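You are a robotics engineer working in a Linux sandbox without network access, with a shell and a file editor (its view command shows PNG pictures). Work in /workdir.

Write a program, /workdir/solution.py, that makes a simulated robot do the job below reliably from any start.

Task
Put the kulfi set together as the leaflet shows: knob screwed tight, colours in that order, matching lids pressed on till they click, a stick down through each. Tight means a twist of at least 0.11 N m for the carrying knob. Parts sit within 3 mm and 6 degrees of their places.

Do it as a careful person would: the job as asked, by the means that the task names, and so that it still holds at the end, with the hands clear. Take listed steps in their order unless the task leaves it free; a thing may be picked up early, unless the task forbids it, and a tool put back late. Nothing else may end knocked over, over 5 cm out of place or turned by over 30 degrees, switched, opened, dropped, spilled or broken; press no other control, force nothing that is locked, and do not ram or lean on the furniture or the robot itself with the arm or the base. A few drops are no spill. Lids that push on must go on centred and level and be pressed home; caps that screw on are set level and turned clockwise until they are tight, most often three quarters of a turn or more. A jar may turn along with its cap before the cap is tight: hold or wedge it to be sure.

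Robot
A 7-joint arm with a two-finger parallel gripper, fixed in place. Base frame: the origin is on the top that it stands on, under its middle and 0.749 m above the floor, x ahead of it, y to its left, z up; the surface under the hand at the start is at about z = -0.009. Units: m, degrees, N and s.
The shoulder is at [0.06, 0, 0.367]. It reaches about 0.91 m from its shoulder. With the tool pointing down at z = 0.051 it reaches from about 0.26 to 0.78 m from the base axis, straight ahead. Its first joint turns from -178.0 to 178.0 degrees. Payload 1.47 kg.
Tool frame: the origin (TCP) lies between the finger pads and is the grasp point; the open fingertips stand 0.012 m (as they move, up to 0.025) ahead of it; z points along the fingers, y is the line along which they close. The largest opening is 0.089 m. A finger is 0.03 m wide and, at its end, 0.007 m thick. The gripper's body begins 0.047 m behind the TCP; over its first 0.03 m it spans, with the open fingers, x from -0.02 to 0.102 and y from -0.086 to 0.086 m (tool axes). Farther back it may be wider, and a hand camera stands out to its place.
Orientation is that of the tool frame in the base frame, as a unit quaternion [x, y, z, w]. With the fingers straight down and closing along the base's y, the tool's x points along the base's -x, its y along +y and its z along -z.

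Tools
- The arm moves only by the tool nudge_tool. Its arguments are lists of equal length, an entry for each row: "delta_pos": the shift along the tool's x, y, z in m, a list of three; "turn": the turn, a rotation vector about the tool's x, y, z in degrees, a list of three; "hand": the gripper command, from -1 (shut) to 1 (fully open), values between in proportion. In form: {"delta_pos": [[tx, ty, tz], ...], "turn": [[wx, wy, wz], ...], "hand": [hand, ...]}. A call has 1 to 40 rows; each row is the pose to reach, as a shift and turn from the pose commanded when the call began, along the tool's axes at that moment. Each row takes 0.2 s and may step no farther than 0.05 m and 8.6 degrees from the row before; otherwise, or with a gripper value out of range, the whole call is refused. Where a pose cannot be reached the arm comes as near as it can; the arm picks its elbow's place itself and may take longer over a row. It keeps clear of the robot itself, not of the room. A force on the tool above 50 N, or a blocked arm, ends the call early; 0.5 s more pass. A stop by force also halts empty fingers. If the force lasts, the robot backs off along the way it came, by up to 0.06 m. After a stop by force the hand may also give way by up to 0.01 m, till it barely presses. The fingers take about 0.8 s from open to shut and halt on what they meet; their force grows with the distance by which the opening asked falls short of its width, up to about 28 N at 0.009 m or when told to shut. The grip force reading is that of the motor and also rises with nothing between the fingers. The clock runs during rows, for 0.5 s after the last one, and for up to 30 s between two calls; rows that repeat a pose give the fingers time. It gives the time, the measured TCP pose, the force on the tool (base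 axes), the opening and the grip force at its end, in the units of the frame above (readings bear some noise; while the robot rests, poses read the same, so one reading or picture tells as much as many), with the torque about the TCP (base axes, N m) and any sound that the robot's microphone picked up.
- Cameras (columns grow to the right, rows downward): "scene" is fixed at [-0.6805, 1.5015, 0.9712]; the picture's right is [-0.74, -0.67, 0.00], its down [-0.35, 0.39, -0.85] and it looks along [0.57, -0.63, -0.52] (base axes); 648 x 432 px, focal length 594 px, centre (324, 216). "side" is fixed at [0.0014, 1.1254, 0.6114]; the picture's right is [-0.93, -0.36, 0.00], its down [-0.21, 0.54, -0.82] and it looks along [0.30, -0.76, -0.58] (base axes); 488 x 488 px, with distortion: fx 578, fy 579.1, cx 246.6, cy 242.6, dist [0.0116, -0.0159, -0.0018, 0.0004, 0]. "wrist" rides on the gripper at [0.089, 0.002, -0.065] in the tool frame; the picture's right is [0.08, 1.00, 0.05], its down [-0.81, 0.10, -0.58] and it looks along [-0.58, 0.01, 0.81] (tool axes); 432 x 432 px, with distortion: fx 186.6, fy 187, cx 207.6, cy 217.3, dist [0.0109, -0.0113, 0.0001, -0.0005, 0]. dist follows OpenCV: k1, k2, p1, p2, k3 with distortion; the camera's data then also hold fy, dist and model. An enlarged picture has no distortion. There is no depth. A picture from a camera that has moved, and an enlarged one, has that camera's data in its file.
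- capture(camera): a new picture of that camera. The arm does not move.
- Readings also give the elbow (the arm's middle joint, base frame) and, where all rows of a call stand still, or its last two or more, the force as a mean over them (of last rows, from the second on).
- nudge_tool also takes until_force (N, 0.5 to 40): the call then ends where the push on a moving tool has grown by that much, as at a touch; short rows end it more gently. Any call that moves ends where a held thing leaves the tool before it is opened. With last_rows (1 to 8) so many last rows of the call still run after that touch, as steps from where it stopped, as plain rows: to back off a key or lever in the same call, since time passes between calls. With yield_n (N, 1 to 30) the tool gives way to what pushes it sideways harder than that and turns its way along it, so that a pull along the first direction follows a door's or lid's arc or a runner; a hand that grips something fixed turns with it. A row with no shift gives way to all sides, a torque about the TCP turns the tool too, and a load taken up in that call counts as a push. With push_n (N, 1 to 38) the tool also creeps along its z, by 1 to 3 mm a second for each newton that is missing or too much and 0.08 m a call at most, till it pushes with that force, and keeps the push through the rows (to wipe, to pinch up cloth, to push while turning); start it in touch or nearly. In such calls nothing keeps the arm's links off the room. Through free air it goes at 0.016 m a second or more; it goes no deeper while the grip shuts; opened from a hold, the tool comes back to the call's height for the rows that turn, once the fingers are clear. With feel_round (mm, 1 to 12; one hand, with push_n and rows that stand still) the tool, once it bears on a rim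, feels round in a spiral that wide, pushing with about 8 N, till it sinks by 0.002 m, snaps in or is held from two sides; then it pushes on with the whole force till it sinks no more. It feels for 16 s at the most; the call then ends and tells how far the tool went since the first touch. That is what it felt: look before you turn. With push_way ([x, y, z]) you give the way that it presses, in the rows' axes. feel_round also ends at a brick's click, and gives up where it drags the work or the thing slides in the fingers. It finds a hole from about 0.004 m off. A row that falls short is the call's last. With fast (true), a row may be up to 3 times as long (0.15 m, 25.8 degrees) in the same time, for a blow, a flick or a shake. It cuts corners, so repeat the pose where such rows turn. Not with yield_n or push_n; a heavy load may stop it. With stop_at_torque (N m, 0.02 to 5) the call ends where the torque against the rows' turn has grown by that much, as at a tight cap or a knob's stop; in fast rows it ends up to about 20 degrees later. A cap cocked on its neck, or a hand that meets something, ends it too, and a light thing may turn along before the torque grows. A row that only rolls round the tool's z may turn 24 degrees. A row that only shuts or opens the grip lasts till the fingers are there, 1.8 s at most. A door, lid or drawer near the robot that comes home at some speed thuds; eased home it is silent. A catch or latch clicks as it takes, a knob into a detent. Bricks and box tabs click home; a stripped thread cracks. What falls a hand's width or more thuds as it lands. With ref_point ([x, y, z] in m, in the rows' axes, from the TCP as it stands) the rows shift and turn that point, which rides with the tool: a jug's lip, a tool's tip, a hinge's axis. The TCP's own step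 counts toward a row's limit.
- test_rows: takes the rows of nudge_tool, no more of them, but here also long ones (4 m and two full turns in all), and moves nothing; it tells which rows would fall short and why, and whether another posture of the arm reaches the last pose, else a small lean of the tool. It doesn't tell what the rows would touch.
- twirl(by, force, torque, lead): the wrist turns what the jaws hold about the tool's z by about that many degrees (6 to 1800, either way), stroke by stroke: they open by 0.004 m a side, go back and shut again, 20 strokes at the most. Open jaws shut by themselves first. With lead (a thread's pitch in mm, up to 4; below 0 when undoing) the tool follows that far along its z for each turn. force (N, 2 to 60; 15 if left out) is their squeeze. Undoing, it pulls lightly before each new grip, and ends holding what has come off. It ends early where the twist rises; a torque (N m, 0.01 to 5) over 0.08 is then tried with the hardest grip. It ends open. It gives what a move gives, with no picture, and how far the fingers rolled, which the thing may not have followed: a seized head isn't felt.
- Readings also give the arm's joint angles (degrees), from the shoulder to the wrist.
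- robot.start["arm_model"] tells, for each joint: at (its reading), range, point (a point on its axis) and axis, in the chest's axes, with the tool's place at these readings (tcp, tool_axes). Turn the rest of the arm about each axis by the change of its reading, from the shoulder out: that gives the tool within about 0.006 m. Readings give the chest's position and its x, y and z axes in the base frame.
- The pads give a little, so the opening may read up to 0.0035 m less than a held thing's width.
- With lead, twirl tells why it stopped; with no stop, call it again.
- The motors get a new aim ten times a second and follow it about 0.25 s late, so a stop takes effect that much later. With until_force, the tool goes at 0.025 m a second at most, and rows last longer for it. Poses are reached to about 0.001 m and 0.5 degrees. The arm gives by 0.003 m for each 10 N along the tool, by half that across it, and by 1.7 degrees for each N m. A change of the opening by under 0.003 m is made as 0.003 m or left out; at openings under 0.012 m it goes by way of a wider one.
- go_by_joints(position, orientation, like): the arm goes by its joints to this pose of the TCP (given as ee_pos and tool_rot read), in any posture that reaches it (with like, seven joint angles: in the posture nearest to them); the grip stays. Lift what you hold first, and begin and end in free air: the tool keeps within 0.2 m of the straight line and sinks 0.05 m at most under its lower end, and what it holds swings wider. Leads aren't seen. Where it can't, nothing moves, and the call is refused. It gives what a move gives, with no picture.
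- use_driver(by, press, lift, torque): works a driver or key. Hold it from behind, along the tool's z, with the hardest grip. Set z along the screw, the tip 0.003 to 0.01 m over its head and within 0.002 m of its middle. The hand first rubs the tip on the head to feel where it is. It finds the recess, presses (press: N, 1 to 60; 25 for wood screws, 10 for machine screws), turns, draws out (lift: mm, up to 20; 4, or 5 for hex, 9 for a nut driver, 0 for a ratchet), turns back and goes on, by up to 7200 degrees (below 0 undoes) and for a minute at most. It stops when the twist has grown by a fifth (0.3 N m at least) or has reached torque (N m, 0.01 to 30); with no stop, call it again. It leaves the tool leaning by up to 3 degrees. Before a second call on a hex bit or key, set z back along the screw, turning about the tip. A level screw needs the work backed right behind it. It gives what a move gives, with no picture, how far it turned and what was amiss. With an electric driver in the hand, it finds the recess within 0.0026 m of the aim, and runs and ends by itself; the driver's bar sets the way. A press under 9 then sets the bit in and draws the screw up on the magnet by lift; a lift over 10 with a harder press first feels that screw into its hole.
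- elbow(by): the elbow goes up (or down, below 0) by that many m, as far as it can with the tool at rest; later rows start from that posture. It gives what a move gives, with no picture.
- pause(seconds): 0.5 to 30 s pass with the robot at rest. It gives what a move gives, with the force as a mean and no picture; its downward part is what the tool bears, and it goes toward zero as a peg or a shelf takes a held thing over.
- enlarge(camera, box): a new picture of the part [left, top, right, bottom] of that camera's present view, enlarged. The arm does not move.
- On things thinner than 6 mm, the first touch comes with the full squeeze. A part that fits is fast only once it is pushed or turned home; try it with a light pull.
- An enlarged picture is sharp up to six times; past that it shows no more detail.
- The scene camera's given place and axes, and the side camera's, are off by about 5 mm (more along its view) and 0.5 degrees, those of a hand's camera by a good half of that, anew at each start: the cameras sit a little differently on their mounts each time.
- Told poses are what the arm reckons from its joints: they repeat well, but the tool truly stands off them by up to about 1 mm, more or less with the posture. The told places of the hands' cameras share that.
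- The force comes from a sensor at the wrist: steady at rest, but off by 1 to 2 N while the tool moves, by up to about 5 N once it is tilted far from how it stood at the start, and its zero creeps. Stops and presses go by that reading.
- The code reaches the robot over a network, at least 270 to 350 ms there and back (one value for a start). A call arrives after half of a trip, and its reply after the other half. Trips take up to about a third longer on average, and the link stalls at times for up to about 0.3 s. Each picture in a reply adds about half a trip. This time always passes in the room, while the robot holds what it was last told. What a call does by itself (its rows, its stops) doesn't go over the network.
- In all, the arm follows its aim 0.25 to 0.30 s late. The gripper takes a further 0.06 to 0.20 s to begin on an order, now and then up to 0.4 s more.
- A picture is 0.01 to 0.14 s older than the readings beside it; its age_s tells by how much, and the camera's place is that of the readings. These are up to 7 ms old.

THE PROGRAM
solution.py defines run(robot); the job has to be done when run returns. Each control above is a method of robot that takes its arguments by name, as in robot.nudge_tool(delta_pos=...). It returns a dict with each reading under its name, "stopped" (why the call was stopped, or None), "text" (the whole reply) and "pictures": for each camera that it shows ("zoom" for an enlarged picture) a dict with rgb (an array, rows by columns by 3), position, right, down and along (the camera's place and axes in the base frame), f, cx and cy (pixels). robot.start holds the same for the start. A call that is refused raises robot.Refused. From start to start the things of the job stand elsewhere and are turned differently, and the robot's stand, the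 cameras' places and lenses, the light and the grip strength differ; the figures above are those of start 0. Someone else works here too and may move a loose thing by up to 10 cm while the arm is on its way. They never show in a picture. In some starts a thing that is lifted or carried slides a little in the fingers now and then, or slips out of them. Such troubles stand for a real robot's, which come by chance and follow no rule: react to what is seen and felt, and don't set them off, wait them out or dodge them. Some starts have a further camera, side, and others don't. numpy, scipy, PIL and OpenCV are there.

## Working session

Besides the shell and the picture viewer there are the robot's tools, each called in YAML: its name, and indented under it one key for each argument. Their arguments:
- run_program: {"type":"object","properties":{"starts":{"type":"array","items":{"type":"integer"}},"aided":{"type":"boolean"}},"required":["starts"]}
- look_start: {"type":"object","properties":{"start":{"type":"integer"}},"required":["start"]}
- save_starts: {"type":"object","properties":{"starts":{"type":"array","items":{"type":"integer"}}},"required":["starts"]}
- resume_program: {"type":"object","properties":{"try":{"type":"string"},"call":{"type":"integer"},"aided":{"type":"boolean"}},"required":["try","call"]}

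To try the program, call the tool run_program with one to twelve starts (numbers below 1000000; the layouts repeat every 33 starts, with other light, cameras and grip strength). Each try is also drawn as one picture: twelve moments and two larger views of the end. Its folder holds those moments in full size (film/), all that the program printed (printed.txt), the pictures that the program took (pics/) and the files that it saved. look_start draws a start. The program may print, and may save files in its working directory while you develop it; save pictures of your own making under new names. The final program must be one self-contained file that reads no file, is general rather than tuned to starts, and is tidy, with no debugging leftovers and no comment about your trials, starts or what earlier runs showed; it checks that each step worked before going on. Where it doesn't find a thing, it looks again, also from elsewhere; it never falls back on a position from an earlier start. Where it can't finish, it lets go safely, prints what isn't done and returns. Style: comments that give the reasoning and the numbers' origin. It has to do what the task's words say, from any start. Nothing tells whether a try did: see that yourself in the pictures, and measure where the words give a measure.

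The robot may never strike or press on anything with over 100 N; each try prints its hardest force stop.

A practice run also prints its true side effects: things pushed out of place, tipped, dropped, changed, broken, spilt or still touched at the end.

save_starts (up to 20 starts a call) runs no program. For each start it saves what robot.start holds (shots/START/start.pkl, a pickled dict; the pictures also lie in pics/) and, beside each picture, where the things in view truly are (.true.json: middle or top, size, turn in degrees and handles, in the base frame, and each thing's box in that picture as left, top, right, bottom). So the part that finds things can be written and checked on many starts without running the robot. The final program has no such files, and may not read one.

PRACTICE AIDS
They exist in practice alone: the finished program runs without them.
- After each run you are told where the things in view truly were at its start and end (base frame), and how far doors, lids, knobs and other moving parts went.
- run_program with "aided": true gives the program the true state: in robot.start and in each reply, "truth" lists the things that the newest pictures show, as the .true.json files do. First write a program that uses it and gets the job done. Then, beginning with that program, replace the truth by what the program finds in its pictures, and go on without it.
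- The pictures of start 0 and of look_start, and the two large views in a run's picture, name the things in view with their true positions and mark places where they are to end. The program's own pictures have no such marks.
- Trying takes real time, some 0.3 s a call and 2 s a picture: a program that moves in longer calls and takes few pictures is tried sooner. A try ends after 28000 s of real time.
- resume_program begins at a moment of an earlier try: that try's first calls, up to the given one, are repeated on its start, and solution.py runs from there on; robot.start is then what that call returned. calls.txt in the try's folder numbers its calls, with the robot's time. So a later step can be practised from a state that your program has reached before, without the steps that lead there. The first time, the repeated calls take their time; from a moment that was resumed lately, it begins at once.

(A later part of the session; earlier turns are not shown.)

```bash
cd /workdir; cat src/h_*.py
```

```text
# ------------------------------------------------------------------------------------------ job

SWEEP_STEP = 23
SWEEP = np.arange(-130, 101, SWEEP_STEP)    # bearings from the shoulder that take in the whole table
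TIGHT = 0.2             # N m: the task's 0.11, and as much again for the sensor's error
ATTEMPTS = 10           # at each step


class Job:
    """The leaflet's steps, one after the other."""

    def __init__(self, robot):
        self.arm = Arm(robot)
        self.camera = Camera(robot, self.arm)
        self.scene = self.planner = None
        self.route = None       # the way that the hand last came down, while it is down
        self.held = None        # the part in the fingers, in the tool frame
        self.origin = None      # that part as it was found, and the route to it
        self.free_force = self.arm.force    # the force's reading with nothing in touch

    # ---- getting about

    def room(self, points):
        """How far points are within the space that is free for travelling."""
        if self.scene is None:      # the leaflet and the wall begin beyond this radius
            around = 0.47 - norm(level(points - SHOULDER))
        else:
            around = self.scene.room(points) - 0.03
        return np.min([around, robot_room(points) - 0.01, points[..., 2] - (CRUISE - 0.02)], axis=0)

    def outline(self):
        """Points on the hand and its load, in the tool frame."""
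        return np.concatenate([hand_corners(self.arm.gap)] + ([self.held.rim_points()[::6]] if self.held else []))

    def travel(self, joints):
        self.rise()
        self.arm.travel(joints, self.outline(), self.room)

    def approach(self, route):
        """Travel to a route's gate and come down to hover."""
        try:
            self.travel(route.joints)
            if not self.arm.reaches([route.hover, route.grip - 0.008 * UP], route.rot):
                raise Setback("the way down is out of reach")
            self.route = route
            self.arm.move(route.hover, step=0.02, still=2)
        except Setback as setback:
            if not isinstance(setback, Slipped):
                self.planner.failed.append(route)
            raise

    def hover(self):
        """Go back up to the height from which the hand looks."""
        arm, way = self.arm, self.route.hover - self.route.grip
        if arm.aim[2] < self.route.hover[2] - MM:
            arm.move(arm.aim + way * (self.route.hover[2] - arm.aim[2]) / way[2], step=0.012, still=2)

    def rise(self):
        """Go back up to cruising height by the way that the hand came."""
        if self.route and norm(self.arm.pos - self.route.gate) > 0.015:
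            self.hover()
            self.arm.move(self.route.gate, self.route.rot, step=0.025)
        self.route = None

    # ---- looking

    def go_to_look(self, pos, rot):
        """Go to the first of these poses that suits the arm; tells whether that worked."""
        self.rise()
        cost, joints = easiest(pos, rot)
        low = placed(self.outline(), pos, rot)[..., 2].min(axis=-1) < CRUISE - 0.02
        cost += effort(self.arm.joints, joints) + 3 * abs(WRIST_SIDE) + (np.arange(len(pos)) + UNFIT * low)[:, None]
        try:
            if cost.min() < UNFIT:
                self.travel(joints[np.unravel_index(cost.argmin(), cost.shape)])
                self.arm.rest()
        except Slipped:
            raise
        except Setback:
            return False
        return cost.min() < UNFIT

    def sweep(self, bearings):
        """Pictures of the table from high up, a near and a far one at each of these bearings."""
        views = []
        if heading(self.arm.pos - SHOULDER) > np.mean(bearings):
            bearings = bearings[::-1]
        for bearing in bearings:
            # Held sideways, the camera sees from the robot's foot out to the arm's reach.
            rot = about("z", bearing) @ about("y", -10) @ tool_axes(90, 18)
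            eyes = level(SHOULDER) + 0.37 * toward(bearing) + np.outer([0.53, 0.49], UP)
            if self.go_to_look(eyes - rot @ self.camera.place, rot):
                for outward in (-9, 31):
                    views.append(self.camera.zoom(eyes[0] - about("z", bearing) @ about("y", -outward) @ UP, 0.45))
        if not views:
            raise Setback("the arm gets to no place from which to look")
        return views

    def circle(self, middle, radius):
        """Pictures of a place from all round, at two leans and several distances."""
        views = []
        for yaw, lean, distance in ((-130, 18, 0.36), (-75, 0, 0.26), (0, 0, 0.3), (75, 0, 0.26), (130, 18, 0.36)):
            rot = tool_axes(heading(middle - SHOULDER) + yaw, lean)
            places = [self.camera.standpoint(middle, rot, distance + more) for more in (0, 0.05, 0.1, 0.15)]
            if self.go_to_look(np.array(places), rot):
                views.append(self.camera.zoom(middle, radius))
        return views

    def study(self):
        """Find the stand, calibrate the camera on it, read the leaflet and find the parts."""
        self.arm.move(level(self.arm.pos) + 0.42 * UP)      # well above the leaflet
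        for offset in (0, 8, -8, 4):
            try:
                views = self.sweep(SWEEP + offset)
                stand = find_stand(views, np.array([0.2, 0, 0]), 0.6, np.arange(0.88, 1.13, 0.015))
                stand, mount_error = calibrate(stand, self.circle(stand.point(45 * UP), 0.11))
                for view in views:
                    view.correct(mount_error)
                self.scene = Scene(stand, views)
            except Setback as setback:
                trouble = setback
            else:
                self.camera.mount_error = mount_error
                self.planner = Planner(self.scene, self.arm)
                self.scene.take_stock(views)
                return
        raise trouble

    def look_round(self, shape, attempt):
        """Find the stand and the loose parts again, and any of this shape that have fallen.  Each
        attempt looks from other places."""
        scene = self.scene
        bearings = SWEEP + wrap(9 * attempt, SWEEP_STEP)
        views = self.sweep(bearings[abs(bearings - heading(scene.stand.foot - SHOULDER)) < 110])
        scene.follow_stand(views, 0.12)
        close = self.circle(scene.stand.point(45 * UP), 0.11)
        if close:
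            scene.follow_stand(close, 0.01)
        scene.take_stock(views + close)
        missing = scene.missing(shape, self.held)
        strays = [part for part in scene.strays(shape, views + close) if missing[part.colour]] if missing else []
        # It takes close views from the side to tell the slope at which a part lies.
        for part in sorted(strays, key=lambda part: -part.match)[:3]:
            close = missing[part.colour] and self.circle(part.middle, 0.09)
            if close:
                part = fit_widely(part, close, 4, shift=2 * MM, turn=3, pivot=part.middle, reach=4 * MM)
                if part.match > SEEN - 0.05:
                    scene.admit([scene.coloured(part, close)], missing)

    def close_up(self, thing, margin):
        """A picture of as much of a thing as stands out of what holds it."""
        points = thing.rim_points()
        points = points[thing.local(points)[:, 2] > thing.sunk]
        return self.camera.zoom(points.mean(axis=0), norm(points - points.mean(axis=0)).max() + margin)

    def measure(self, thing):
        """A thing as a close picture shows it, with its plainest rim in the right place."""
        seen = fit_widely(thing, [self.close_up(thing, 0.02)], 4, shift=(1.5 * MM, 1.5 * MM, MM), turn=1,
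                          pivot=thing.head, reach=4 * MM)
        if seen.match < GLIMPSED or norm(level(seen.head - thing.head)) > 5 * MM:
            raise Unseen(f"the {thing.name} is not where it should be")
        return seen

    def recheck(self, part):
        """A loose part as it shows from the hovering hand, which also notices new neighbours."""
        scene = self.scene
        if part.sunk == HOLE_DEPTH:
            scene.find_sticks([self.camera.zoom(scene.block.point(80 * UP), 0.1)], scene.block.foot, 0.15)
            seen = next(filter(part.same, scene.loose), None)
        else:
            view = self.camera.zoom(part.middle, 0.085)
            scene.forget(part)
            # The height and slope of a fallen part are known better than one picture tells them.
            freedom = dict(shift=(3 * MM, 3 * MM, 0), turn=(0, 0, 4)) if part.tilt else dict(shift=3 * MM)
            seen = fit_widely(part, [view], 4, pivot=part.middle, reach=6 * MM, **freedom)
            if seen.match > (GLIMPSED if part.tilt else SEEN):
                scene.loose.append(seen)
                for shape in (MOULD, LID):
                    scene.admit(scene.standing(shape, [view], part.foot, 0.13), Counter(list(HUES)))
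        if seen not in scene.loose or norm(level(seen.middle - part.middle)) > 8 * MM:
            raise Unseen(f"the {part.name} is no longer where it was")
        return seen

    def measure_held(self):
        """See how the part sits in the fingers.  They hide a stick that they hold crosswise."""
        part = self.carried()
        if part.shape is not STICK or self.route.has_view:
            seen = (fit_held_stick if part.shape is STICK else fit_held)(part, self.close_up(part, 0.012), self.arm.rot)
            if seen.match > GLIMPSED:
                self.hold(seen)

    # ---- handling

    def hold(self, part):
        self.held = replace(part, sunk=BARE).moved(-self.arm.pos, self.arm.rot.T, self.arm.pos)

    def carried(self):
        """The held part in the base frame."""
        return self.held.moved(self.arm.pos, self.arm.rot)

    def pose_for(self, goal):
        """The TCP and tool axes that bring the held part to `goal`."""
        part = self.carried()
        turn = swing(part.axis, goal.axis)
        return goal.foot + turn @ (self.arm.pos - part.foot), turn @ self.arm.rot

    def straddle(self, part):
        """Come down round a part from hovering, with a last look before the fingers get to it."""
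        arm, route = self.arm, self.route
        pos, rot = grip_pose(part, route.yaw, route.lean)
        if self.planner.room(pos, rot, part) < -MM:
            raise Setback(f"something now stands beside the {part.name}")
        arm.move(pos + 0.04 * unit(route.hover - route.grip), rot, step=0.02, still=2)
        self.measure(part)
        # Beside a lying part the fingertips feel for the table.
        met = arm.feel(pos - part.lying * 3 * MM * UP, force=5, step=0.001 if part.lying else 0.005)
        if met and not (part.lying and arm.pos[2] < pos[2] + 3 * MM):
            self.planner.failed.append(route)
            raise Setback(f"the fingers met something on the way to the {part.name}")
        return part.moved(arm.pos - pos) if met else part

    def close(self, part):
        arm = self.arm
        arm.set_gap(max(part.width - MM * HANDLING[part.shape].squeeze, 0))
        if not max(part.width - 4.2 * MM, 1.5 * MM) < arm.opening < part.width + 3 * MM:    # the pads give a little
            arm.set_gap(part.width + FINGER_ROOM)
            raise Setback(f"the fingers missed the {part.name}")
        arm.held_width = arm.opening
        self.hold(part)

    def let_go(self):
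        part, self.held = self.held, None
        self.arm.set_gap(part.width + FINGER_ROOM)

    def choose(self, seat):
        """A part that suits this seat, and the route to it."""
        def rank(part):
            # What has fallen on the stand is in the way.  Taking the nearest part frees the way to
            # the rest, and lying parts need the most room.
            return not self.scene.over_stand(part), part.lying, norm(part.foot - SHOULDER)

        parts = [part for part in self.scene.loose if part.name == seat.name]
        parts += [part.moved(0, part.rot @ about("x", 180) @ part.rot.T, part.middle)
                  for part in parts if part.lying and part.shape is STICK]      # a stick's ends are alike
        trouble = f"no {seat.name} is in sight"
        for part in sorted(parts, key=rank):
            try:
                return part, self.planner.route(part, FALLEN_LEANS if part.tilt > 20 else LEANS, seat=seat)
            except Setback as setback:
                trouble = setback
        raise Unseen(trouble)

    def fetch(self, seat):
        """Pick up a part that suits this seat."""
        self.rise()
        part, route = self.choose(seat)
        self.arm.set_gap(part.width + FINGER_ROOM)
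        self.approach(route)
        part = self.straddle(self.recheck(part))
        self.close(part)
        self.scene.forget(part)
        self.origin = part, route

    def put_back(self):
        """Set the held part down as it was found."""
        part, route = self.origin
        self.approach(route)
        self.measure_held()
        pos, rot = self.pose_for(part)
        self.arm.move(pos + route.hover - route.grip, rot)
        self.arm.feel(pos - 0.005 * UP)
        self.let_go()
        self.scene.loose.append(part)

    def lower(self, seat, offset):
        """Set the held part down on its seat, upright; tells whether it went in all the way."""
        arm, entry = self.arm, seat.scale * MM * HANDLING[seat.shape].entry
        home, rot = self.pose_for(seat.moved(offset))
        arm.move(home + (entry + 0.015) * UP, rot, step=0.015)
        # Friction leaves the arm a little off its aim, and alike all the way down.
        arm.move(home + (entry + 0.005) * UP, step=0.004)
        home = home + level(arm.aim - arm.pos)
        met = entry > 0.02 and (arm.feel(home + (entry - 0.014) * UP) or arm.feel(home + 0.008 * UP, force=5, step=0.005))
        met = met or arm.feel(home - 0.008 * UP)
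        # A knob on its stud's chamfer, or a mould on its socket's rim, stops 4 mm high.  A stick that is
        # through its lid finds the rest of the way.
        high = seat.foot[2] + (entry - 0.02 if seat.shape is STICK else 2.5 * MM)
        if self.carried().foot[2] > high and seat.shape is not STICK:
            self.measure_held()     # it may just have slid down in the fingers
        if met and self.carried().foot[2] < high:
            return True
        arm.move(level(arm.aim) + (home[2] + entry + 0.008) * UP, step=0.01)
        return False

    def set_down(self, stack):
        """Carry the held part to the top of a stack and seat it there."""
        arm, shape = self.arm, self.held.shape
        handling = HANDLING[shape]
        lean = np.degrees(np.arctan2(self.held.axis[0], -self.held.axis[2]))
        self.approach(self.planner.route(seat_on(stack, shape), [lean], setting=True))
        # Where a part stops high, it is looked at again, and then tried round about the aim.
        around = toward(np.array([180, 0, 120, 300, 240, 60]) + self.route.yaw)
        for offsets in ([0 * UP], [0 * UP, *around], [0 * UP, *(1.9 * around @ about("z", 30))]):
            self.hover()
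            seat = seat_on(stack[:-1] + [self.measure(stack[-1])] if self.route.has_view else stack, shape)
            arm.feel(*self.pose_for(seat.moved(MM * (seat.scale * handling.entry + 20) * UP)), force=5, step=0.005)
            arm.rest()
            self.measure_held()
            self.free_force = arm.force
            for offset in offsets:
                if self.lower(seat, 1.2 * MM * handling.play * offset):
                    return seat
        self.planner.failed.append(self.route)
        raise Unseen(f"the {shape.name} does not go into its seat")

    def press(self):
        """Press the held lid down till it snaps.  Push fits take up to 35 N."""
        arm = self.arm
        for _ in range(25):
            push = arm.force - self.free_force
            if "snap" in arm.heard or push[2] > 41:
                break
            # The arm yields sideways as it presses; following that force keeps the stand in place.
            arm.move(arm.aim - 1.5 * MM * UP + 0.15 * MM * level(push), still=2)
        arm.move(arm.aim + 0.3 * MM * push[2] * UP)
        if "snap" not in arm.heard:
            raise Setback("the lid did not snap")

    def screw(self, stack):
        """Turn the knob down by half turns, then tighten it."""
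        arm, knob = self.arm, stack[-1]
        self.rise()
        arm.set_gap(knob.width + FINGER_ROOM)
        self.approach(self.planner.route(knob, [0], roll=-90))
        self.straddle(knob.moved(level(self.measure(knob).head - knob.head)))
        start = arm.aim_rot
        for _ in range(24):     # the thread has six turns of 1 mm
            slack = arm.moment[2]
            self.close(stack[-1])
            # Stops come late, so the turn is slow, lest the thread be strained.
            if arm.roll(180, step=4.6, advance=0.5 * MM, stop_at_torque=0.08):
                for _ in range(8):
                    arm.roll(2, still=2)
                    if arm.moment[2] - slack > TIGHT:
                        return self.let_go()
            stack[-1] = stack[-1].moved(-0.5 * MM * UP)
            self.let_go()
            arm.roll(-angle_between(start[:, 0], arm.aim_rot[:, 0]))
        raise Setback("the knob does not get tight")

    def inspect(self, stack):
        """See that the part last fitted on a stack sits there, now that the hand has let go."""
        if not (self.route and self.route.has_view):
            self.approach(self.planner.route(stack[-1], LEANS, setting=True))
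        self.hover()
        try:
            self.measure(stack[-1])
        except Unseen:
            if stack[-1].shape in (MOULD, STICK):       # knob and lids are known to be fast
                stack.pop()
            raise

    def fit_part(self, stack, shape):
        """Fetch a part, fit it on the stack, and see that it sits there."""
        if stack[-1].shape is not shape:
            if not self.held:
                self.fetch(seat_on(stack, shape))
            self.arm.heard = ""
            seat = self.set_down(stack)
            if shape is LID:
                self.press()
            self.let_go()
            stack.append(seat)
        if shape is KNOB:
            self.screw(stack)
        self.inspect(stack)

    def persist(self, stack, shape):
        """Carry out one step.  After a setback the part is gripped anew, and if something was not
        where it should be, everything is looked at again."""
        lost = False
        for attempt in range(ATTEMPTS):
            try:
                if self.held and shape is not STICK:        # a stick's hole in the block is too tight for that
                    self.put_back()
                if lost:
                    self.look_round(shape, attempt)
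                    lost = False
                return self.fit_part(stack, shape)
            except Setback as setback:
                trouble, lost = setback, lost or isinstance(setback, Unseen)
                if isinstance(setback, Slipped):
                    self.held = None
        raise trouble

    def steps(self):
        """The leaflet's steps as (stack, shape of the part that goes on it)."""
        centre, *rings = self.scene.stacks
        rings.sort(key=lambda stack: norm(stack[0].foot - SHOULDER))
        by_step = sorted(rings, key=lambda stack: self.scene.step_colours.index(stack[0].colour))
        return ([(centre, KNOB)] + [(ring, MOULD) for ring in by_step]
                + [(ring, LID) for ring in rings[::-1]] + [(ring, STICK) for ring in rings])

    def withdraw(self):
        """Leave the hand empty and clear of everything."""
        with contextlib.suppress(Setback):
            if self.held:
                self.put_back()
        with contextlib.suppress(Setback):
            self.rise()


def run(robot):
    job, steps = Job(robot), []
    try:
        job.study()
        steps = job.steps()
        while steps:
            job.persist(*steps[0])
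            steps.pop(0)
    except (Setback, robot.Refused) as trouble:
        left = Counter(shape.name for _, shape in steps)
        print(f"Stopped: {trouble}.  Not fitted:", ", ".join(f"{count} x {name}" for name, count in left.items()) or "all")
    job.withdraw()
```

```bash
cd /workdir; cat src/f_*.py
```

```text
# ---------------------------------------------------------------------------------------- scene

# The outline of a thing in plain view is borne out to 0.6 or more, a wrong guess to 0.45 at most.
PLAIN = 0.6
SEEN = 0.52
GLIMPSED = 0.33         # for things that are partly hidden, and sought only where they should be
MOUNT_SPREAD = np.array([0.003] * 3 + [0.3] * 3)        # as stated for the hand's camera
TRAY_FLOOR = 0.004
SHELVES = (66, 106, 112, 122)       # heights (mm) of rings, moulds, lids and spouts on the stand


def find_stand(views, ground, half, scales):
    """The empty stand, wherever it is round the point `ground`."""
    for guess in spot(STAND, views, ground, half, scales)[:3]:
        near = clearest(views, guess.foot)
        guess = best_pose(guess, near, guess.foot, about("z", np.arange(0, 60, 2)))
        stand = fit_widely(guess, near, 4, shift=4 * MM, turn=(0, 0, 3), scale=0.02)
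        if stand.match > SEEN - 0.1:        # the camera is not calibrated yet
            return stand
    raise Setback("the stand is not in sight")


def calibrate(stand, views):
    """The stand's pose and size, and the camera's mount error, from views taken all round it."""
    if len(views) < 4:
        raise Setback("the stand could not be viewed from all round")
    # A shifted camera shifts the stand by as much in each view.  That gives a start for the fit.
    feet = []
    for view in views:
        alone = find_stand([view], stand.foot, 0.12, stand.scale * np.array([0.97, 0.985, 1, 1.015, 1.03]))
        feet.append(view.eye + (alone.foot - view.eye) * stand.scale / alone.scale)
    system = np.block([[np.eye(3), -view.axes] for view in views] + [[np.zeros((3, 3)), 0.2 * np.eye(3)]])
    foot, shift = np.linalg.lstsq(system, np.ravel(feet + [np.zeros(3)]), rcond=None)[0].reshape(2, 3)
    start = np.concatenate([np.zeros(7), shift / MOUNT_SPREAD[:3], np.zeros(3)])
    stand = fit(replace(stand, foot=foot), views, 5 * MM, (0, 0, 3), 0.03, MOUNT_SPREAD, reach=6 * MM, start=start)
    if min(match(stand, [view]) for view in views) < SEEN:
        raise Setback("the views of the stand disagree")
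    return stand, views[0].mount_error


def find_leaflet(views, stand):
    """The leaflet faces the stand.  Its rows give its heading and distance, its columns the rest."""
    views = sorted(views, key=lambda view: norm(view.eye - stand.foot))[:12]
    away = heading(stand.foot - SHOULDER) + np.arange(-110, 110, 1.5)
    rows = Thing(Shape("rows", lines=[((-100, y, 0), (100, y, 0)) for y in LEAFLET_ROWS]), stand.foot)
    rows = best_pose(rows, views, stand.foot + np.arange(0.06, 0.32, 0.003)[:, None, None] * toward(away),
                     about("z", away - 90) @ LEAFLET_SLOPE, thinning=6)
    leaflet = best_pose(replace(rows, shape=LEAFLET), views,
                        rows.foot + np.arange(-0.2, 0.2, 0.002)[:, None] * rows.rot[:, 0], rows.rot)
    leaflet = fit(leaflet, views, 3 * MM, 1, reach=4 * MM)
    if leaflet.match < SEEN:
        raise Setback("the leaflet is not in sight")
    return leaflet


class Scene:
    """What is known of the things on the table."""

    def __init__(self, stand, views):
        self.scale, self.table = stand.scale, stand.foot[2]
        self.leaflet = find_leaflet(views, stand)
        self.white = tint(self.leaflet, BLANK_PAPER, 5, views)
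        self.step_colours = [self.colour(self.leaflet, spots, 3, views) for spots in STEP_MOULDS]
        ring_colours = [self.colour(self.leaflet, disc, 6, views) for disc in FROM_ABOVE]
        if sorted(self.step_colours) != sorted(HUES) or sorted(ring_colours) != sorted(2 * self.step_colours):
            raise Setback("the leaflet's colours could not be read")

        # The rings are alike; they are counted from the reader's right, as in the view from above.
        right = heading(self.leaflet.rot[:, 0])
        stand = replace(stand, rot=about("z", right + wrap(heading(stand.rot[:, 0]) - right, 60)), colour="black")
        rings = [Thing(RING, stand.point(ring), self.scale, colour=colour) for ring, colour in zip(RINGS, ring_colours)]
        self.stacks = [[base] for base in [stand] + rings]
        self.block = None
        self.loose = []

    @property
    def stand(self):
        return self.stacks[0][0]

    @property
    def things(self):
        return sum(self.stacks, self.loose)

    def colour(self, thing, spots, radius, views):
        return colour_name(tint(thing, spots, radius, views) / self.white)

    def ground(self, point):
        return level(point) + (self.table + TRAY_FLOOR) * UP

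    def take_stock(self, views):
        """Find anew all the parts that stand on the table."""
        self.loose, self.block = [], None
        self.find_sticks(views, self.stand.foot, 0.6)
        for shape in (LID, KNOB, MOULD):
            self.admit(self.standing(shape, views, self.stand.foot, 0.65), self.missing(shape))

    def missing(self, shape, held=None):
        """The colours of those parts of this shape whose places are not known."""
        wanted = Counter({KNOB: ["black"], STICK: 6 * [""]}.get(shape, 2 * list(HUES)))
        return wanted - Counter(thing.colour for thing in self.things + [held] if thing and thing.shape is shape)

    def admit(self, parts, wanted):
        """Add the clearest of these parts to those known, as many of each colour as are wanted."""
        for part in sorted(parts, key=lambda part: -part.match):
            if wanted[part.colour] > 0 and not any(map(part.same, self.things)):
                wanted[part.colour] -= 1
                self.loose.append(part)

    def forget(self, part):
        self.loose = [other for other in self.loose if not part.same(other)]

    def over_stand(self, part):
        return norm(level(self.stand.local(part.middle))) < 90

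    def coloured(self, part, views):
        """The part with the colour that the views show, or with "?" for a colour that it can't have."""
        if part.shape is STICK:
            bamboo = self.colour(part, np.outer(np.arange(max(part.sunk, 0) + 5, 146, 5), UP), 0, views) == "yellow"
            return replace(part, colour="" if bamboo or part.sunk > 0 else "?")
        centre, radius, _ = part.shape.rims[0]
        return replace(part, colour=self.colour(part, centre, 0.75 * radius, views) or "?")

    def standing(self, shape, views, middle, half):
        """The parts of this shape that plainly stand on the table round `middle`."""
        for guess in spot(shape, views, self.ground(middle), half, [self.scale])[:20]:
            near = clearest(views, guess.head)
            part = fit(guess, near, 3 * MM, reach=4 * MM)
            on_table = abs(part.foot[2] - self.table) < 0.012 and robot_room(part.foot) > -0.02
            if part.match > PLAIN and on_table and not self.over_stand(part):
                yield self.coloured(part, near)

    def strays(self, shape, views):
        """The parts of this shape that have dropped into a seat, or lie on the table or the stand."""
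        seats = [seat_on(stack, shape) for stack in self.stacks if NEXT_PART.get(stack[-1].shape) is shape]
        guesses = spot_fallen(shape, views, self.ground(self.stand.foot), 0.6, self.scale)[:15]
        if shape is not STICK:      # it may stand askew on a tray's rim
            guesses += spot(shape, views, self.ground(self.stand.foot), 0.6, [self.scale])[:8]
        for height in SHELVES:
            guesses += spot_fallen(shape, views, self.stand.point(height * UP), 0.2, self.scale)[:3]
        for guess in seats + guesses:
            near = clearest(views, guess.middle, 4)
            if guess in seats:
                part = fit(guess, near, MM, 1, pivot=guess.middle, reach=3 * MM)
            else:
                part = fit_widely(guess, near, 3, shift=3 * MM, turn=6, pivot=guess.middle, reach=4 * MM)
            # What shows under the rings is a reflection in the stand's foot.
            floor = self.table + (0.05 if self.over_stand(part) and guess not in seats else -0.008)
            in_the_open = min(robot_room(part.middle) + 0.02, self.room(part.middle), part.bottom - floor) > 0
            if part.match > SEEN - 0.05 and in_the_open and not any(map(part.same, self.things)):
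                yield self.coloured(part, near)

    def find_sticks(self, views, middle, half):
        """Find the block round `middle`, and the sticks that stand in it."""
        self.loose = [part for part in self.loose if part.sunk != HOLE_DEPTH]
        turns = about("z", np.arange(0, 180, 3))
        points, tangents = BLOCK.outline(500 * UP)
        top = self.scale * MM * HOLES[0, 2] * UP
        curves = [(self.scale * MM * points @ turn.T, tangents @ turn.T) for turn in turns]
        blocks = [fit(Thing(BLOCK, place - top, self.scale, turns[k]), clearest(views, place), 3 * MM, (0, 0, 2),
                      reach=4 * MM) for place, k in Plan(views, self.ground(middle) + top, half).find(curves)[:4]]
        block = max(blocks, key=lambda thing: thing.match, default=None)
        if block is None or block.match < SEEN:
            return
        self.block = block
        # The holes let the sticks lean by up to 4 degrees.
        leans = about("x", np.arange(-4, 4.1, 0.3))[:, None] @ about("y", np.arange(-4, 4.1, 0.3))
        leans = leans[angle_between(leans[..., 2], UP) < 4]
        for waist in block.point(HOLES - HOLE_DEPTH / 3 * UP):
            near = clearest(views, waist + 0.07 * UP)
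            feet = waist - self.scale * MM * HOLE_DEPTH * 2 / 3 * leans[..., 2]
            stick = best_pose(Thing(STICK, feet[0], self.scale, sunk=HOLE_DEPTH), near, feet, leans)
            stick = fit(stick, near, (0.7 * MM, 0.7 * MM, 0.3 * MM), 1, pivot=waist, reach=1.5 * MM)
            if stick.match > GLIMPSED:
                self.loose.append(stick)

    def follow_stand(self, views, half):
        """Find the stand again, with all that is on it: somebody may have moved it by `half`."""
        stand, mark = self.stand, self.stacks[0][-1]
        tops = [[part for part in stack if part.shape is not STICK][-1] for stack in self.stacks]
        rims = [(stand.local(top.point(centre)), radius, part)
                for top in tops for centre, radius, part in top.shape.rims[:3] if centre[2] > top.sunk]
        whole = replace(stand, shape=Shape("set", rims))
        found = []
        for guess in [mark] + spot(mark.shape, views, mark.foot, half + 0.1, [self.scale])[:5]:
            near = clearest(views, guess.head, 5)
            foot = stand.foot + level(guess.foot - mark.foot)
            guess = best_pose(replace(whole, foot=foot), near, foot, about("z", np.arange(-30, 30)) @ stand.rot)
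            found.append(fit(guess, near, (3 * MM, 3 * MM, 0), (0, 0, 2), reach=4 * MM))
        whole = max(found, key=lambda thing: thing.match)
        if whole.match < GLIMPSED:
            raise Unseen("the stand is not in sight")
        for stack in self.stacks:
            stack[:] = [part.moved(whole.foot - stand.foot, whole.rot @ stand.rot.T, stand.foot) for part in stack]

    def obstacles(self, but):
        """Points on the edges of whatever else stands on the table."""
        points = [thing.rim_points() for thing in self.things if not but.same(thing)]
        if self.block:
            points += [self.block.point(np.linspace(*ends, 20)) for ends in BLOCK.lines]
        return np.concatenate(points)

    def room(self, points):
        """How far points are from the leaflet, and from the wall, 0.17 m or more behind its foot."""
        x, _, front = np.moveaxis(MM * self.leaflet.local(points), -1, 0)
        leaflet = np.max([front, abs(x) - 0.21, points[..., 2] - self.leaflet.point((0, 305, 0))[2]], axis=0)
        wall = 0.17 - (points - self.leaflet.foot) @ unit(level(self.leaflet.rot[:, 1]))
        return np.minimum(leaflet, wall)
```

```bash
cd /workdir; cat src/e_*.py src/g_*.py
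```

```text
# ------------------------------------------------------------------------- fitting to pictures

def agreement(view, pixels, normals):
    """Near 1 where the picture has an edge with this normal, near 0 where it has none."""
    return dot(sample(view.edges, pixels), toward(2 * heading(normals))[..., :2])


def match(thing, views):
    """The share of the thing's outline that the pictures bear out."""
    def trace(shape, view):
        points, tangents = replace(thing, shape=shape).outline(view)
        return view.trace(thing.point(points), tangents @ thing.rot.T)

    total, seen = 0, 0
    for view in views:
        pixels, normals = trace(thing.shape, view)
        total += agreement(view, pixels, normals).sum()
        if thing.lying:
            total -= sum(agreement(view, *trace(blank, view)).clip(0).sum() for blank in thing.shape.blanks)
        seen += view.inside(pixels).sum()
    return total / max(seen, len(pixels))


def best_pose(thing, views, feet, rots, thinning=1):
    """The thing in that one of many poses which the pictures bear out best."""
    feet, rots = np.broadcast_arrays(feet[..., None, :], inverse(rots))
    total = 0
    for view in views:
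        points, tangents = (part[::thinning] for part in thing.outline(view))
        places = feet[..., :1, :] + thing.scale * MM * points @ rots
        total += agreement(view, *view.trace(places, tangents @ rots)).sum(axis=-1)
    best = np.unravel_index(total.argmax(), total.shape)
    return replace(thing, foot=feet[best][0], rot=rots[best].T)


def nearest_edges(view, pixels, normals, reach):
    """How far along each normal the likeliest edge within `reach` pixels lies, and if there is one."""
    pixels, normals = pixels[:, None], normals[:, None]
    steps = np.arange(-reach - 1.5, reach + 1.6, 0.5)
    profile = sample(view.smooth, pixels + steps[:, None] * normals)
    slope = norm(profile[:, 3:] - profile[:, :-3])
    before, here, after = slope[:, :-2], slope[:, 1:-1], slope[:, 2:]
    vertex = (before - after) / np.minimum(before - 2 * here + after, -1e-6)
    steps = steps[1:-4] + 0.75 + 0.25 * np.clip(vertex, -1, 1)
    along = agreement(view, pixels + steps[..., None] * normals, normals)
    appeal = ((here > before) & (here >= after) & (along > 0.15)) * along * here ** 0.5 * np.exp(-(steps / reach) ** 2)
    return steps[np.arange(len(steps)), appeal.argmax(axis=1)], (appeal * view.inside(pixels)).any(axis=1)


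def fit(guess, views, shift, turn=0, scale=0, mount=0, axes=np.eye(3), pivot=None, reach=10 * MM, start=0):
    """The thing's pose that lays its outline on the pictures' edges.

    `shift`, `turn` (both along `axes`) and `scale` tell how far off the guess may be, and `mount`
    the same for the camera's mount, which is then corrected in the views; 0 holds a value fixed.
    Edges are sought within `reach` of the outline at first, then ever more narrowly.
    """
    spread = np.concatenate([np.broadcast_to(s, n) for s, n in ((shift, 3), (turn, 3), (scale, 1), (mount, 6))])
    pivot = guess.foot if pivot is None else pivot
    free = np.eye(13)[spread > 0]

    def posed(change):
        x = change * spread
        if np.any(mount):
            for view in views:
                view.correct(x[7:])
        thing = guess.moved(axes @ x[:3], Rotation.from_rotvec(axes @ x[3:6], degrees=True).as_matrix(), pivot)
        return replace(thing, scale=guess.scale * (1 + x[6]))

    change = np.zeros(13) + start
    for narrowing in 0.8 ** np.arange(14):
        system, wanted = [np.eye(len(free))], [-free @ change]
        for view in views:
            thing = posed(change)
            points, tangents = thing.outline(view)
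            pixels, normals = view.trace(thing.point(points), tangents @ thing.rot.T)
            width = max(narrowing * reach * view.pixels_per_m(pivot), 2)
            offsets, found = nearest_edges(view, pixels, normals, width)
            # An edge's error is taken as half the search's width; those far off count ever less.
            weight = found / np.hypot(width / 2, 0.7 * offsets)
            moves = [dot(view.project(posed(change + 0.01 * way).point(points)) - pixels, normals) for way in free]
            system.append(100 * np.transpose(moves) * weight[:, None])
            wanted.append(offsets * weight)
        change = change + np.linalg.lstsq(np.concatenate(system), np.concatenate(wanted), rcond=None)[0] @ free
    thing = posed(change)
    return replace(thing, match=match(thing, views))


def fit_widely(guess, views, tries, **spreads):
    """The best of several fits from scattered starts: a single one may settle on wrong edges."""
    starts = np.random.default_rng(0).normal(size=(tries, 13)) * np.linspace(0, 2, tries)[:, None]
    return max((fit(guess, views, start=start, **spreads) for start in starts), key=lambda thing: thing.match)


def fit_held(guess, view, rot):
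    """A part as it sits in the fingers: it can slide and turn between the flat pads."""
    fits = [fit_widely(guess, [view], 6, shift=(slide, 0.5 * MM, slide), turn=(0.5, turn, 0.5), axes=rot,
                       pivot=guess.waist, reach=4 * MM) for slide, turn in ((2 * MM, 3), (4 * MM, 6))]
    return max(fits, key=lambda thing: thing.match)


def fit_held_stick(guess, view, rot):
    """A stick slides and turns in the plane in which the camera lies, so only its ends tell by how much."""
    def misses(way, contrast, count):
        """How many pixels each pose puts the end from the first `count` edges that lie this way."""
        steps = np.arange(0, 400, 0.25)
        profile = sample(view.smooth, start + steps[:, None] * way)
        slope = norm(profile[12:] - profile[:-12])      # over three pixels
        edges = steps[7:-7][slope[1:-1] > np.maximum(contrast, np.maximum(slope[:-2], slope[2:]))][:count]
        end = max(stick.rim_points(), key=lambda point: view.project(point) @ way)
        shows = (view.project(feet + turned @ (end - stick.foot)) - start) @ way
        return abs(shows[:, None] - edges).min(axis=1, initial=50)

    stick = fit(guess, [view], (0, 0.5 * MM, 0), (0.5, 0, 0), axes=rot, pivot=guess.waist, reach=2 * MM)
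    slides, turns = np.reshape(np.meshgrid(np.arange(-3, 18, 0.5), np.arange(-15, 15, 0.1)), (2, -1))
    turned = rot @ about("y", turns) @ rot.T
    feet = stick.waist + apply(turned, stick.point(-slides[:, None] * UP) - stick.waist)
    start = view.project(stick.point(100 * UP))
    down = unit(view.project(stick.foot) - start)
    # The foot shows to a pixel.  The top, in the fingers' shade, shows to about four or not at all, and
    # its lit chamfer may come first.  Mostly the stick has neither slid (mm) nor turned.
    doubt = np.log1p(misses(down, 28, 1) ** 2) + np.log1p(np.minimum(misses(-down, 45, 2) / 4, 5) ** 2)
    best = np.argmin(doubt + 0.6 * np.log1p((slides / 1.5) ** 2) + 0.6 * np.log1p((turns / 0.4) ** 2))
    stick = replace(stick, foot=feet[best], rot=turned[best] @ stick.rot)
    return replace(stick, match=match(stick, [view]))


# ----------------------------------------------------------------------- searching the pictures

PLAN_STEP = 1.5 * MM        # about a pixel of the sweep's pictures


class Plan:
    """The views' edges laid onto a level square round `middle`.  What lies at that height has its
    true shape there and the same place in all views; the rest is blurred."""

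    def __init__(self, views, middle, half):
        ticks = np.arange(-half, half, PLAN_STEP)
        self.points = middle + np.stack(np.meshgrid(ticks, ticks, [0]), axis=-1)[:, :, 0]
        total, weights = np.zeros((len(ticks), len(ticks), 2)), 0.02
        for view in views:
            if view.inside(view.project(self.points[::8, ::8])).any():
                pixels = view.project(self.points)
                blur = 0.4 * PLAN_STEP * view.focal / (view.eye[2] - middle[2])
                # Steep views count most: they are the sharpest, and the least is hidden from them.
                weight = view.inside(pixels)[..., None] * unit(view.eye - self.points)[..., 2:] ** 4
                total += weight * edge_field(sample(cv2.GaussianBlur(view.rgb, (0, 0), blur), pixels))
                weights += weight
        self.edges = (total / weights).astype(np.float32)

    def score(self, points, tangents):
        """How well the edges bear out this curve when it is centred on each of the plan's points."""
        cells = np.round(points[:, 1::-1] / PLAN_STEP).astype(int)
        half = abs(cells).max()
        kernel = np.zeros((2 * half + 1, 2 * half + 1, 2), np.float32)
        np.add.at(kernel, tuple((cells + half).T), -toward(2 * heading(tangents))[:, :2] / len(cells))
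        return sum(cv2.filter2D(self.edges[..., k], -1, kernel[..., k], borderType=cv2.BORDER_CONSTANT) for k in (0, 1))

    def find(self, curves, least=0.2):
        """Where any of the curves shows, the clearest first: the place and the curve's index."""
        best, which = np.float32(0), 0
        for k, curve in enumerate(curves):
            score = self.score(*curve)
            best, which = np.maximum(best, score), np.where(score > best, k, which)
        top = (best >= cv2.dilate(best, np.ones((21, 21)))) & (best > least)
        order = np.argsort(-best[top])
        return list(zip(self.points[top][order], which[top][order]))


def circle(radius):
    spokes = toward(np.arange(360))
    return radius * spokes, np.cross(UP, spokes)


def spot(shape, views, ground, half, scales):
    """Guesses at upright things of this shape that stand round the point `ground`, the best first."""
    centre, radius, _ = shape.rims[0]
    plan = Plan(views, ground + np.mean(scales) * MM * centre, half)
    found = plan.find([circle(scale * MM * radius) for scale in scales])
    return [Thing(shape, place - scales[k] * MM * centre, scales[k]) for place, k in found]


def spot_fallen(shape, views, ground, half, scale):
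    """Guesses at fallen parts of this shape that lie round the point `ground`, the best first."""
    tilt = HANDLING[shape].fallen
    part = Thing(shape, np.zeros(3), scale, about("y", tilt))
    part = part.moved(-part.middle)
    eye = part.local(0.5 * UP)
    points, tangents = shape.outline(eye)
    for blank in shape.blanks:      # laid crosswise, they count against an edge that runs on
        beyond = blank.outline(eye)[0]
        points, tangents = np.concatenate([points, beyond]), np.concatenate([tangents, 0 * beyond + (0, 1, 0)])
    points, tangents = part.point(points), tangents @ part.rot.T
    # From one heading to the next, its ends move by a plan step or two.
    count = int(np.sin(np.radians(tilt)) * np.pi * norm(points).max() / PLAN_STEP) | 1
    turns = about("z", np.linspace(0, 360, count, endpoint=False))
    plan = Plan(views, ground - part.bottom * UP, half)
    found = plan.find([(points @ turn.T, tangents @ turn.T) for turn in turns])
    return [part.moved(place, turns[k]) for place, k in found]


def clearest(views, point, count=3):
    """The views that show `point` best: well inside the picture, and from steeply above."""
    def merit(view):
        inside = view.inside(view.project(point + 0.03 * toward(np.arange(0, 360, 45)))).mean()
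        return inside * unit(view.eye - point)[2]

    return sorted(views, key=merit, reverse=True)[:count]


# --------------------------------------------------------------------------------------- colours

HUES = {"yellow": 44, "green": 93, "pink": -22}


def tint(thing, spots, radius, views):
    """The mean colour round these spots of a thing."""
    points = thing.point(np.reshape(spots, (-1, 1, 3)) + radius * toward(np.arange(0, 360, 30)))
    found = [sample(view.smooth, view.project(points))[view.inside(view.project(points))] for view in views]
    return np.concatenate(found + [np.ones((1, 3))]).mean(axis=0)


def colour_name(rgb):
    """Which of the set's colours this is, with white paper as (1, 1, 1); "" for none of them."""
    chroma = rgb @ toward(np.array([0, 120, 240])) / rgb.max()
    if norm(chroma) < 0.25 and rgb.max() < 0.7:
        return "black"
    name = min(HUES, key=lambda name: abs(wrap(HUES[name] - heading(chroma))))
    return name if norm(chroma) > 0.15 and abs(wrap(HUES[name] - heading(chroma))) < 35 else ""
# ------------------------------------------------------------------------------------- planning

CRUISE = 0.21           # the hand and its load travel above this; the sticks reach 0.175 m
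TRAY_RIM = 0.016
FINGER_ROOM = 0.010     # the fingers open this much wider than the part
PAD_HALF = 0.015        # half a finger's width
YAWS = np.arange(-180.0, 180, 10)
LEANS = np.arange(-30.0, 21, 5)             # with more, the fingers hide the seat from the camera
FALLEN_LEANS = np.arange(-100.0, 101, 5)    # a lying part has to be taken across its axis


def hand_boxes(gap):
    """Boxes (box, axis, low or high) in the tool frame that hold the hand, from pictures of it."""
    g = gap / MM / 2
    # From and to, in mm: x, y, and the height over the fingertips.
    finger = [(-15, 15, g, g + 7.5, 0, 42), (-8, 8, g, g + 15, 11, 42), (-15, 15, g, g + 28, 42, 52),
              (-15, 15, g, g + 39, 52, 63), (-15, 15, g, g + 50, 63, 90)]
    body = [(-28, 28, -54, 54, 66, 100), (-39, 39, -54, 54, 100, 300), (-62, -36, -20, 20, 100, 150)]
    camera = [(70, 112, -14, 14, 76, 115), (35, 80, -14, 14, 105, 160)]
    boxes = MM * np.concatenate([finger, np.multiply(finger, (1, 1, -1, -1, 1, 1)), body, camera]).reshape(-1, 3, 2)
    boxes[:, 2] = finger_reach(gap) - boxes[:, 2]
    return np.sort(boxes)


def hand_corners(gap):
    return np.array([corner for box in hand_boxes(gap) for corner in itertools.product(*box)])


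def placed(points, pos, rot):
    """Points of the tool frame in the base frame, for one pose or many."""
    return pos[..., None, :] + points @ inverse(rot)


def hand_room(pos, rot, gap, points):
    """How far the hand stays from these points, up to 0.02 m."""
    boxes = hand_boxes(gap).astype(np.float32)
    corners = placed(hand_corners(gap), pos, rot).reshape(-1, 3)
    points = points[np.all((points > corners.min(axis=0) - 0.02) & (points < corners.max(axis=0) + 0.02), axis=-1)]
    local = ((points - pos[..., None, :]) @ rot).astype(np.float32)
    near = np.all((local > boxes[..., 0].min(axis=0) - 0.02) & (local < boxes[..., 1].max(axis=0) + 0.02), axis=-1)
    room, local = np.full(near.shape, 0.02), local[near]
    room[near] = np.min([np.maximum(low - local, local - high).max(axis=-1) for low, high in inverse(boxes)], axis=0)
    return room.min(axis=-1, initial=0.02)


def grip_pose(part, yaw, lean):
    """The TCP and tool axes at which the pads hold `part`, for one yaw and lean or many.

    The lean counts from the part's axis, and the yaw for a lying part from that axis's heading.
    """
    handling, waist = HANDLING[part.shape], part.waist
    rot = swing(UP, part.axis) @ tool_axes(yaw + part.lying * heading(part.axis), lean)
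    x, z = rot[..., 0], rot[..., 2]
    # The pads have to stay over a floor: what the part rests on, or 2 mm over a lid's top.  Where
    # there is little room, leaning pads take the waist so near their lower corners that they cover it.
    if part.shape is LID:
        normal, room = part.axis, MM * handling.depth
    else:
        normal, room = UP, waist[2] - part.bottom
    side, down = (x @ normal)[..., None], np.maximum(-z @ normal, 1e-3)[..., None]
    inset = np.minimum(PAD_HALF, room / 2 / np.maximum(abs(side), 1e-3))
    depth = np.minimum(MM * handling.depth, (room - inset * abs(side)) / down)
    return waist + np.sign(side) * (PAD_HALF - inset) * x + (depth - finger_reach(part.width)) * z, rot


@dataclass
class Route:
    """The hand's way down to a part or a seat."""
    grip: np.ndarray        # the TCP at the bottom,
    hover: np.ndarray       # where it looks from,
    gate: np.ndarray        # and at cruising height
    rot: np.ndarray
    joints: np.ndarray      # at the gate
    yaw: float
    lean: float

    @property
    def has_view(self):
        return LEANS[0] - 3 < self.lean < LEANS[-1] + 3


class Routes:
    """The routes to one place, by yaw, lean and family of postures, and what each costs."""

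    def __init__(self, planner, part, leans, setting):
        handling = HANDLING[part.shape]
        self.yaws, self.leans = np.array([0.0, 180]) if part.lying else YAWS, np.array(leans)
        grip, self.rot = grip_pose(part, self.yaws[:, None], self.leans)
        back = -self.rot[..., 2]
        if setting:     # from 65 mm over its mouth, the part leaves the seat in sight
            hover = grip + MM * (handling.entry + 65) * UP
        else:           # low parts are lifted along the fingers, which leads away from the plate
            hover = grip + MM * handling.lift * (back if part.lying or part.shape in (KNOB, LID) else UP)
        # At cruising height the arm reaches less far out.
        out = level(hover - SHOULDER)
        gate = hover + (np.clip(norm(out), 0, 0.66) - norm(out))[..., None] * unit(out)
        lowest = placed(hand_corners(part.width), 0 * grip, self.rot)[..., 2].min(axis=-1)
        gate[..., 2] = np.maximum(CRUISE + np.maximum(norm(grip - part.foot), -lowest), hover[..., 2])
        self.places = np.array([grip, hover, gate])

        strains, joints = easiest(self.places, self.rot)
        self.joints = joints[2]
        self.cost = strains.max(axis=0) + effort(joints[:-1], joints[1:]).sum(axis=0) + 0.6 * abs(WRIST_SIDE)
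        wrist = forward(np.nan_to_num(joints[:2]))[2][-1]       # its housing is 0.06 m in radius
        self.cost += UNFIT * ((wrist[..., 2] < 0.17) | (planner.scene.room(wrist) < 0.07)).any(axis=0)
        room = np.min([planner.room(grip + share * (hover - grip), self.rot, part) for share in (0, 0.4, 1)], axis=0)
        # Pads that lean by over 20 degrees would hold a lying stick by their very corners.
        tilt, limit = angle_between(back, UP), 105 if setting else 21 if part.lying and part.shape is STICK else 55
        self.cost += (4 * np.maximum(1 - room / 0.012, 0) ** 2 + tilt / 20 + UNFIT * ((room < 0) | (tilt > limit)))[..., None]
        for route in planner.failed:
            alike = (norm(grip - route.grip) < 0.02) & (angle_between(self.rot[..., 1], route.rot[:, 1]) < 25)
            self.cost[alike & (abs(self.leans - route.lean) < 25), family(route.joints)] += 3

    def route(self, yaw, lean, kin):
        return Route(*self.places[:, yaw, lean], self.rot[yaw, lean], self.joints[yaw, lean, kin],
                     self.yaws[yaw], self.leans[lean])


class Planner:
    """Chooses how the hand comes at the parts."""

    def __init__(self, scene, arm):
        self.scene, self.arm = scene, arm
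        self.failed = []        # routes that did not work; others are preferred to them

    def room(self, pos, rot, part):
        """How far the hand stays from everything but `part`, when it is opened for that part."""
        gap = part.width + FINGER_ROOM
        things = hand_room(pos, rot, gap, np.concatenate([self.scene.obstacles(part), ROBOT_EDGES]))
        corners = placed(hand_corners(gap), pos, rot)
        trays = corners[..., hand_corners(gap)[:, 2] < 0, 2] - self.scene.table - TRAY_RIM       # all but the tips
        return np.min([things, trays.min(axis=-1), self.scene.room(corners).min(axis=-1) - 0.01], axis=0)

    def route(self, part, leans, setting=False, seat=None, roll=None):
        """The easiest route to `part`, or for `setting` it down there.

        A part keeps its lean in the fingers, so with a `seat` the lean has to suit that too, and the
        wrist had best turn over before the part is taken.  With `roll`, the last joint is to stand
        near that angle.
        """
        routes = Routes(self, part, leans, setting)
        cost = routes.cost + effort(self.arm.joints, routes.joints)
        if seat is not None:
            onward = Routes(self, seat, leans, True).cost.min(axis=0)
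            cost += (onward[:, None] + 3 * abs(WRIST_SIDE[:, None] - WRIST_SIDE)).min(axis=-1)
        if roll is not None:
            cost += np.nan_to_num((routes.joints[..., 6] - roll) / 20) ** 2
        if cost.min() >= UNFIT:
            raise Setback(f"the hand finds no way to the {part.name}")
        return routes.route(*np.unravel_index(cost.argmin(), cost.shape))
```

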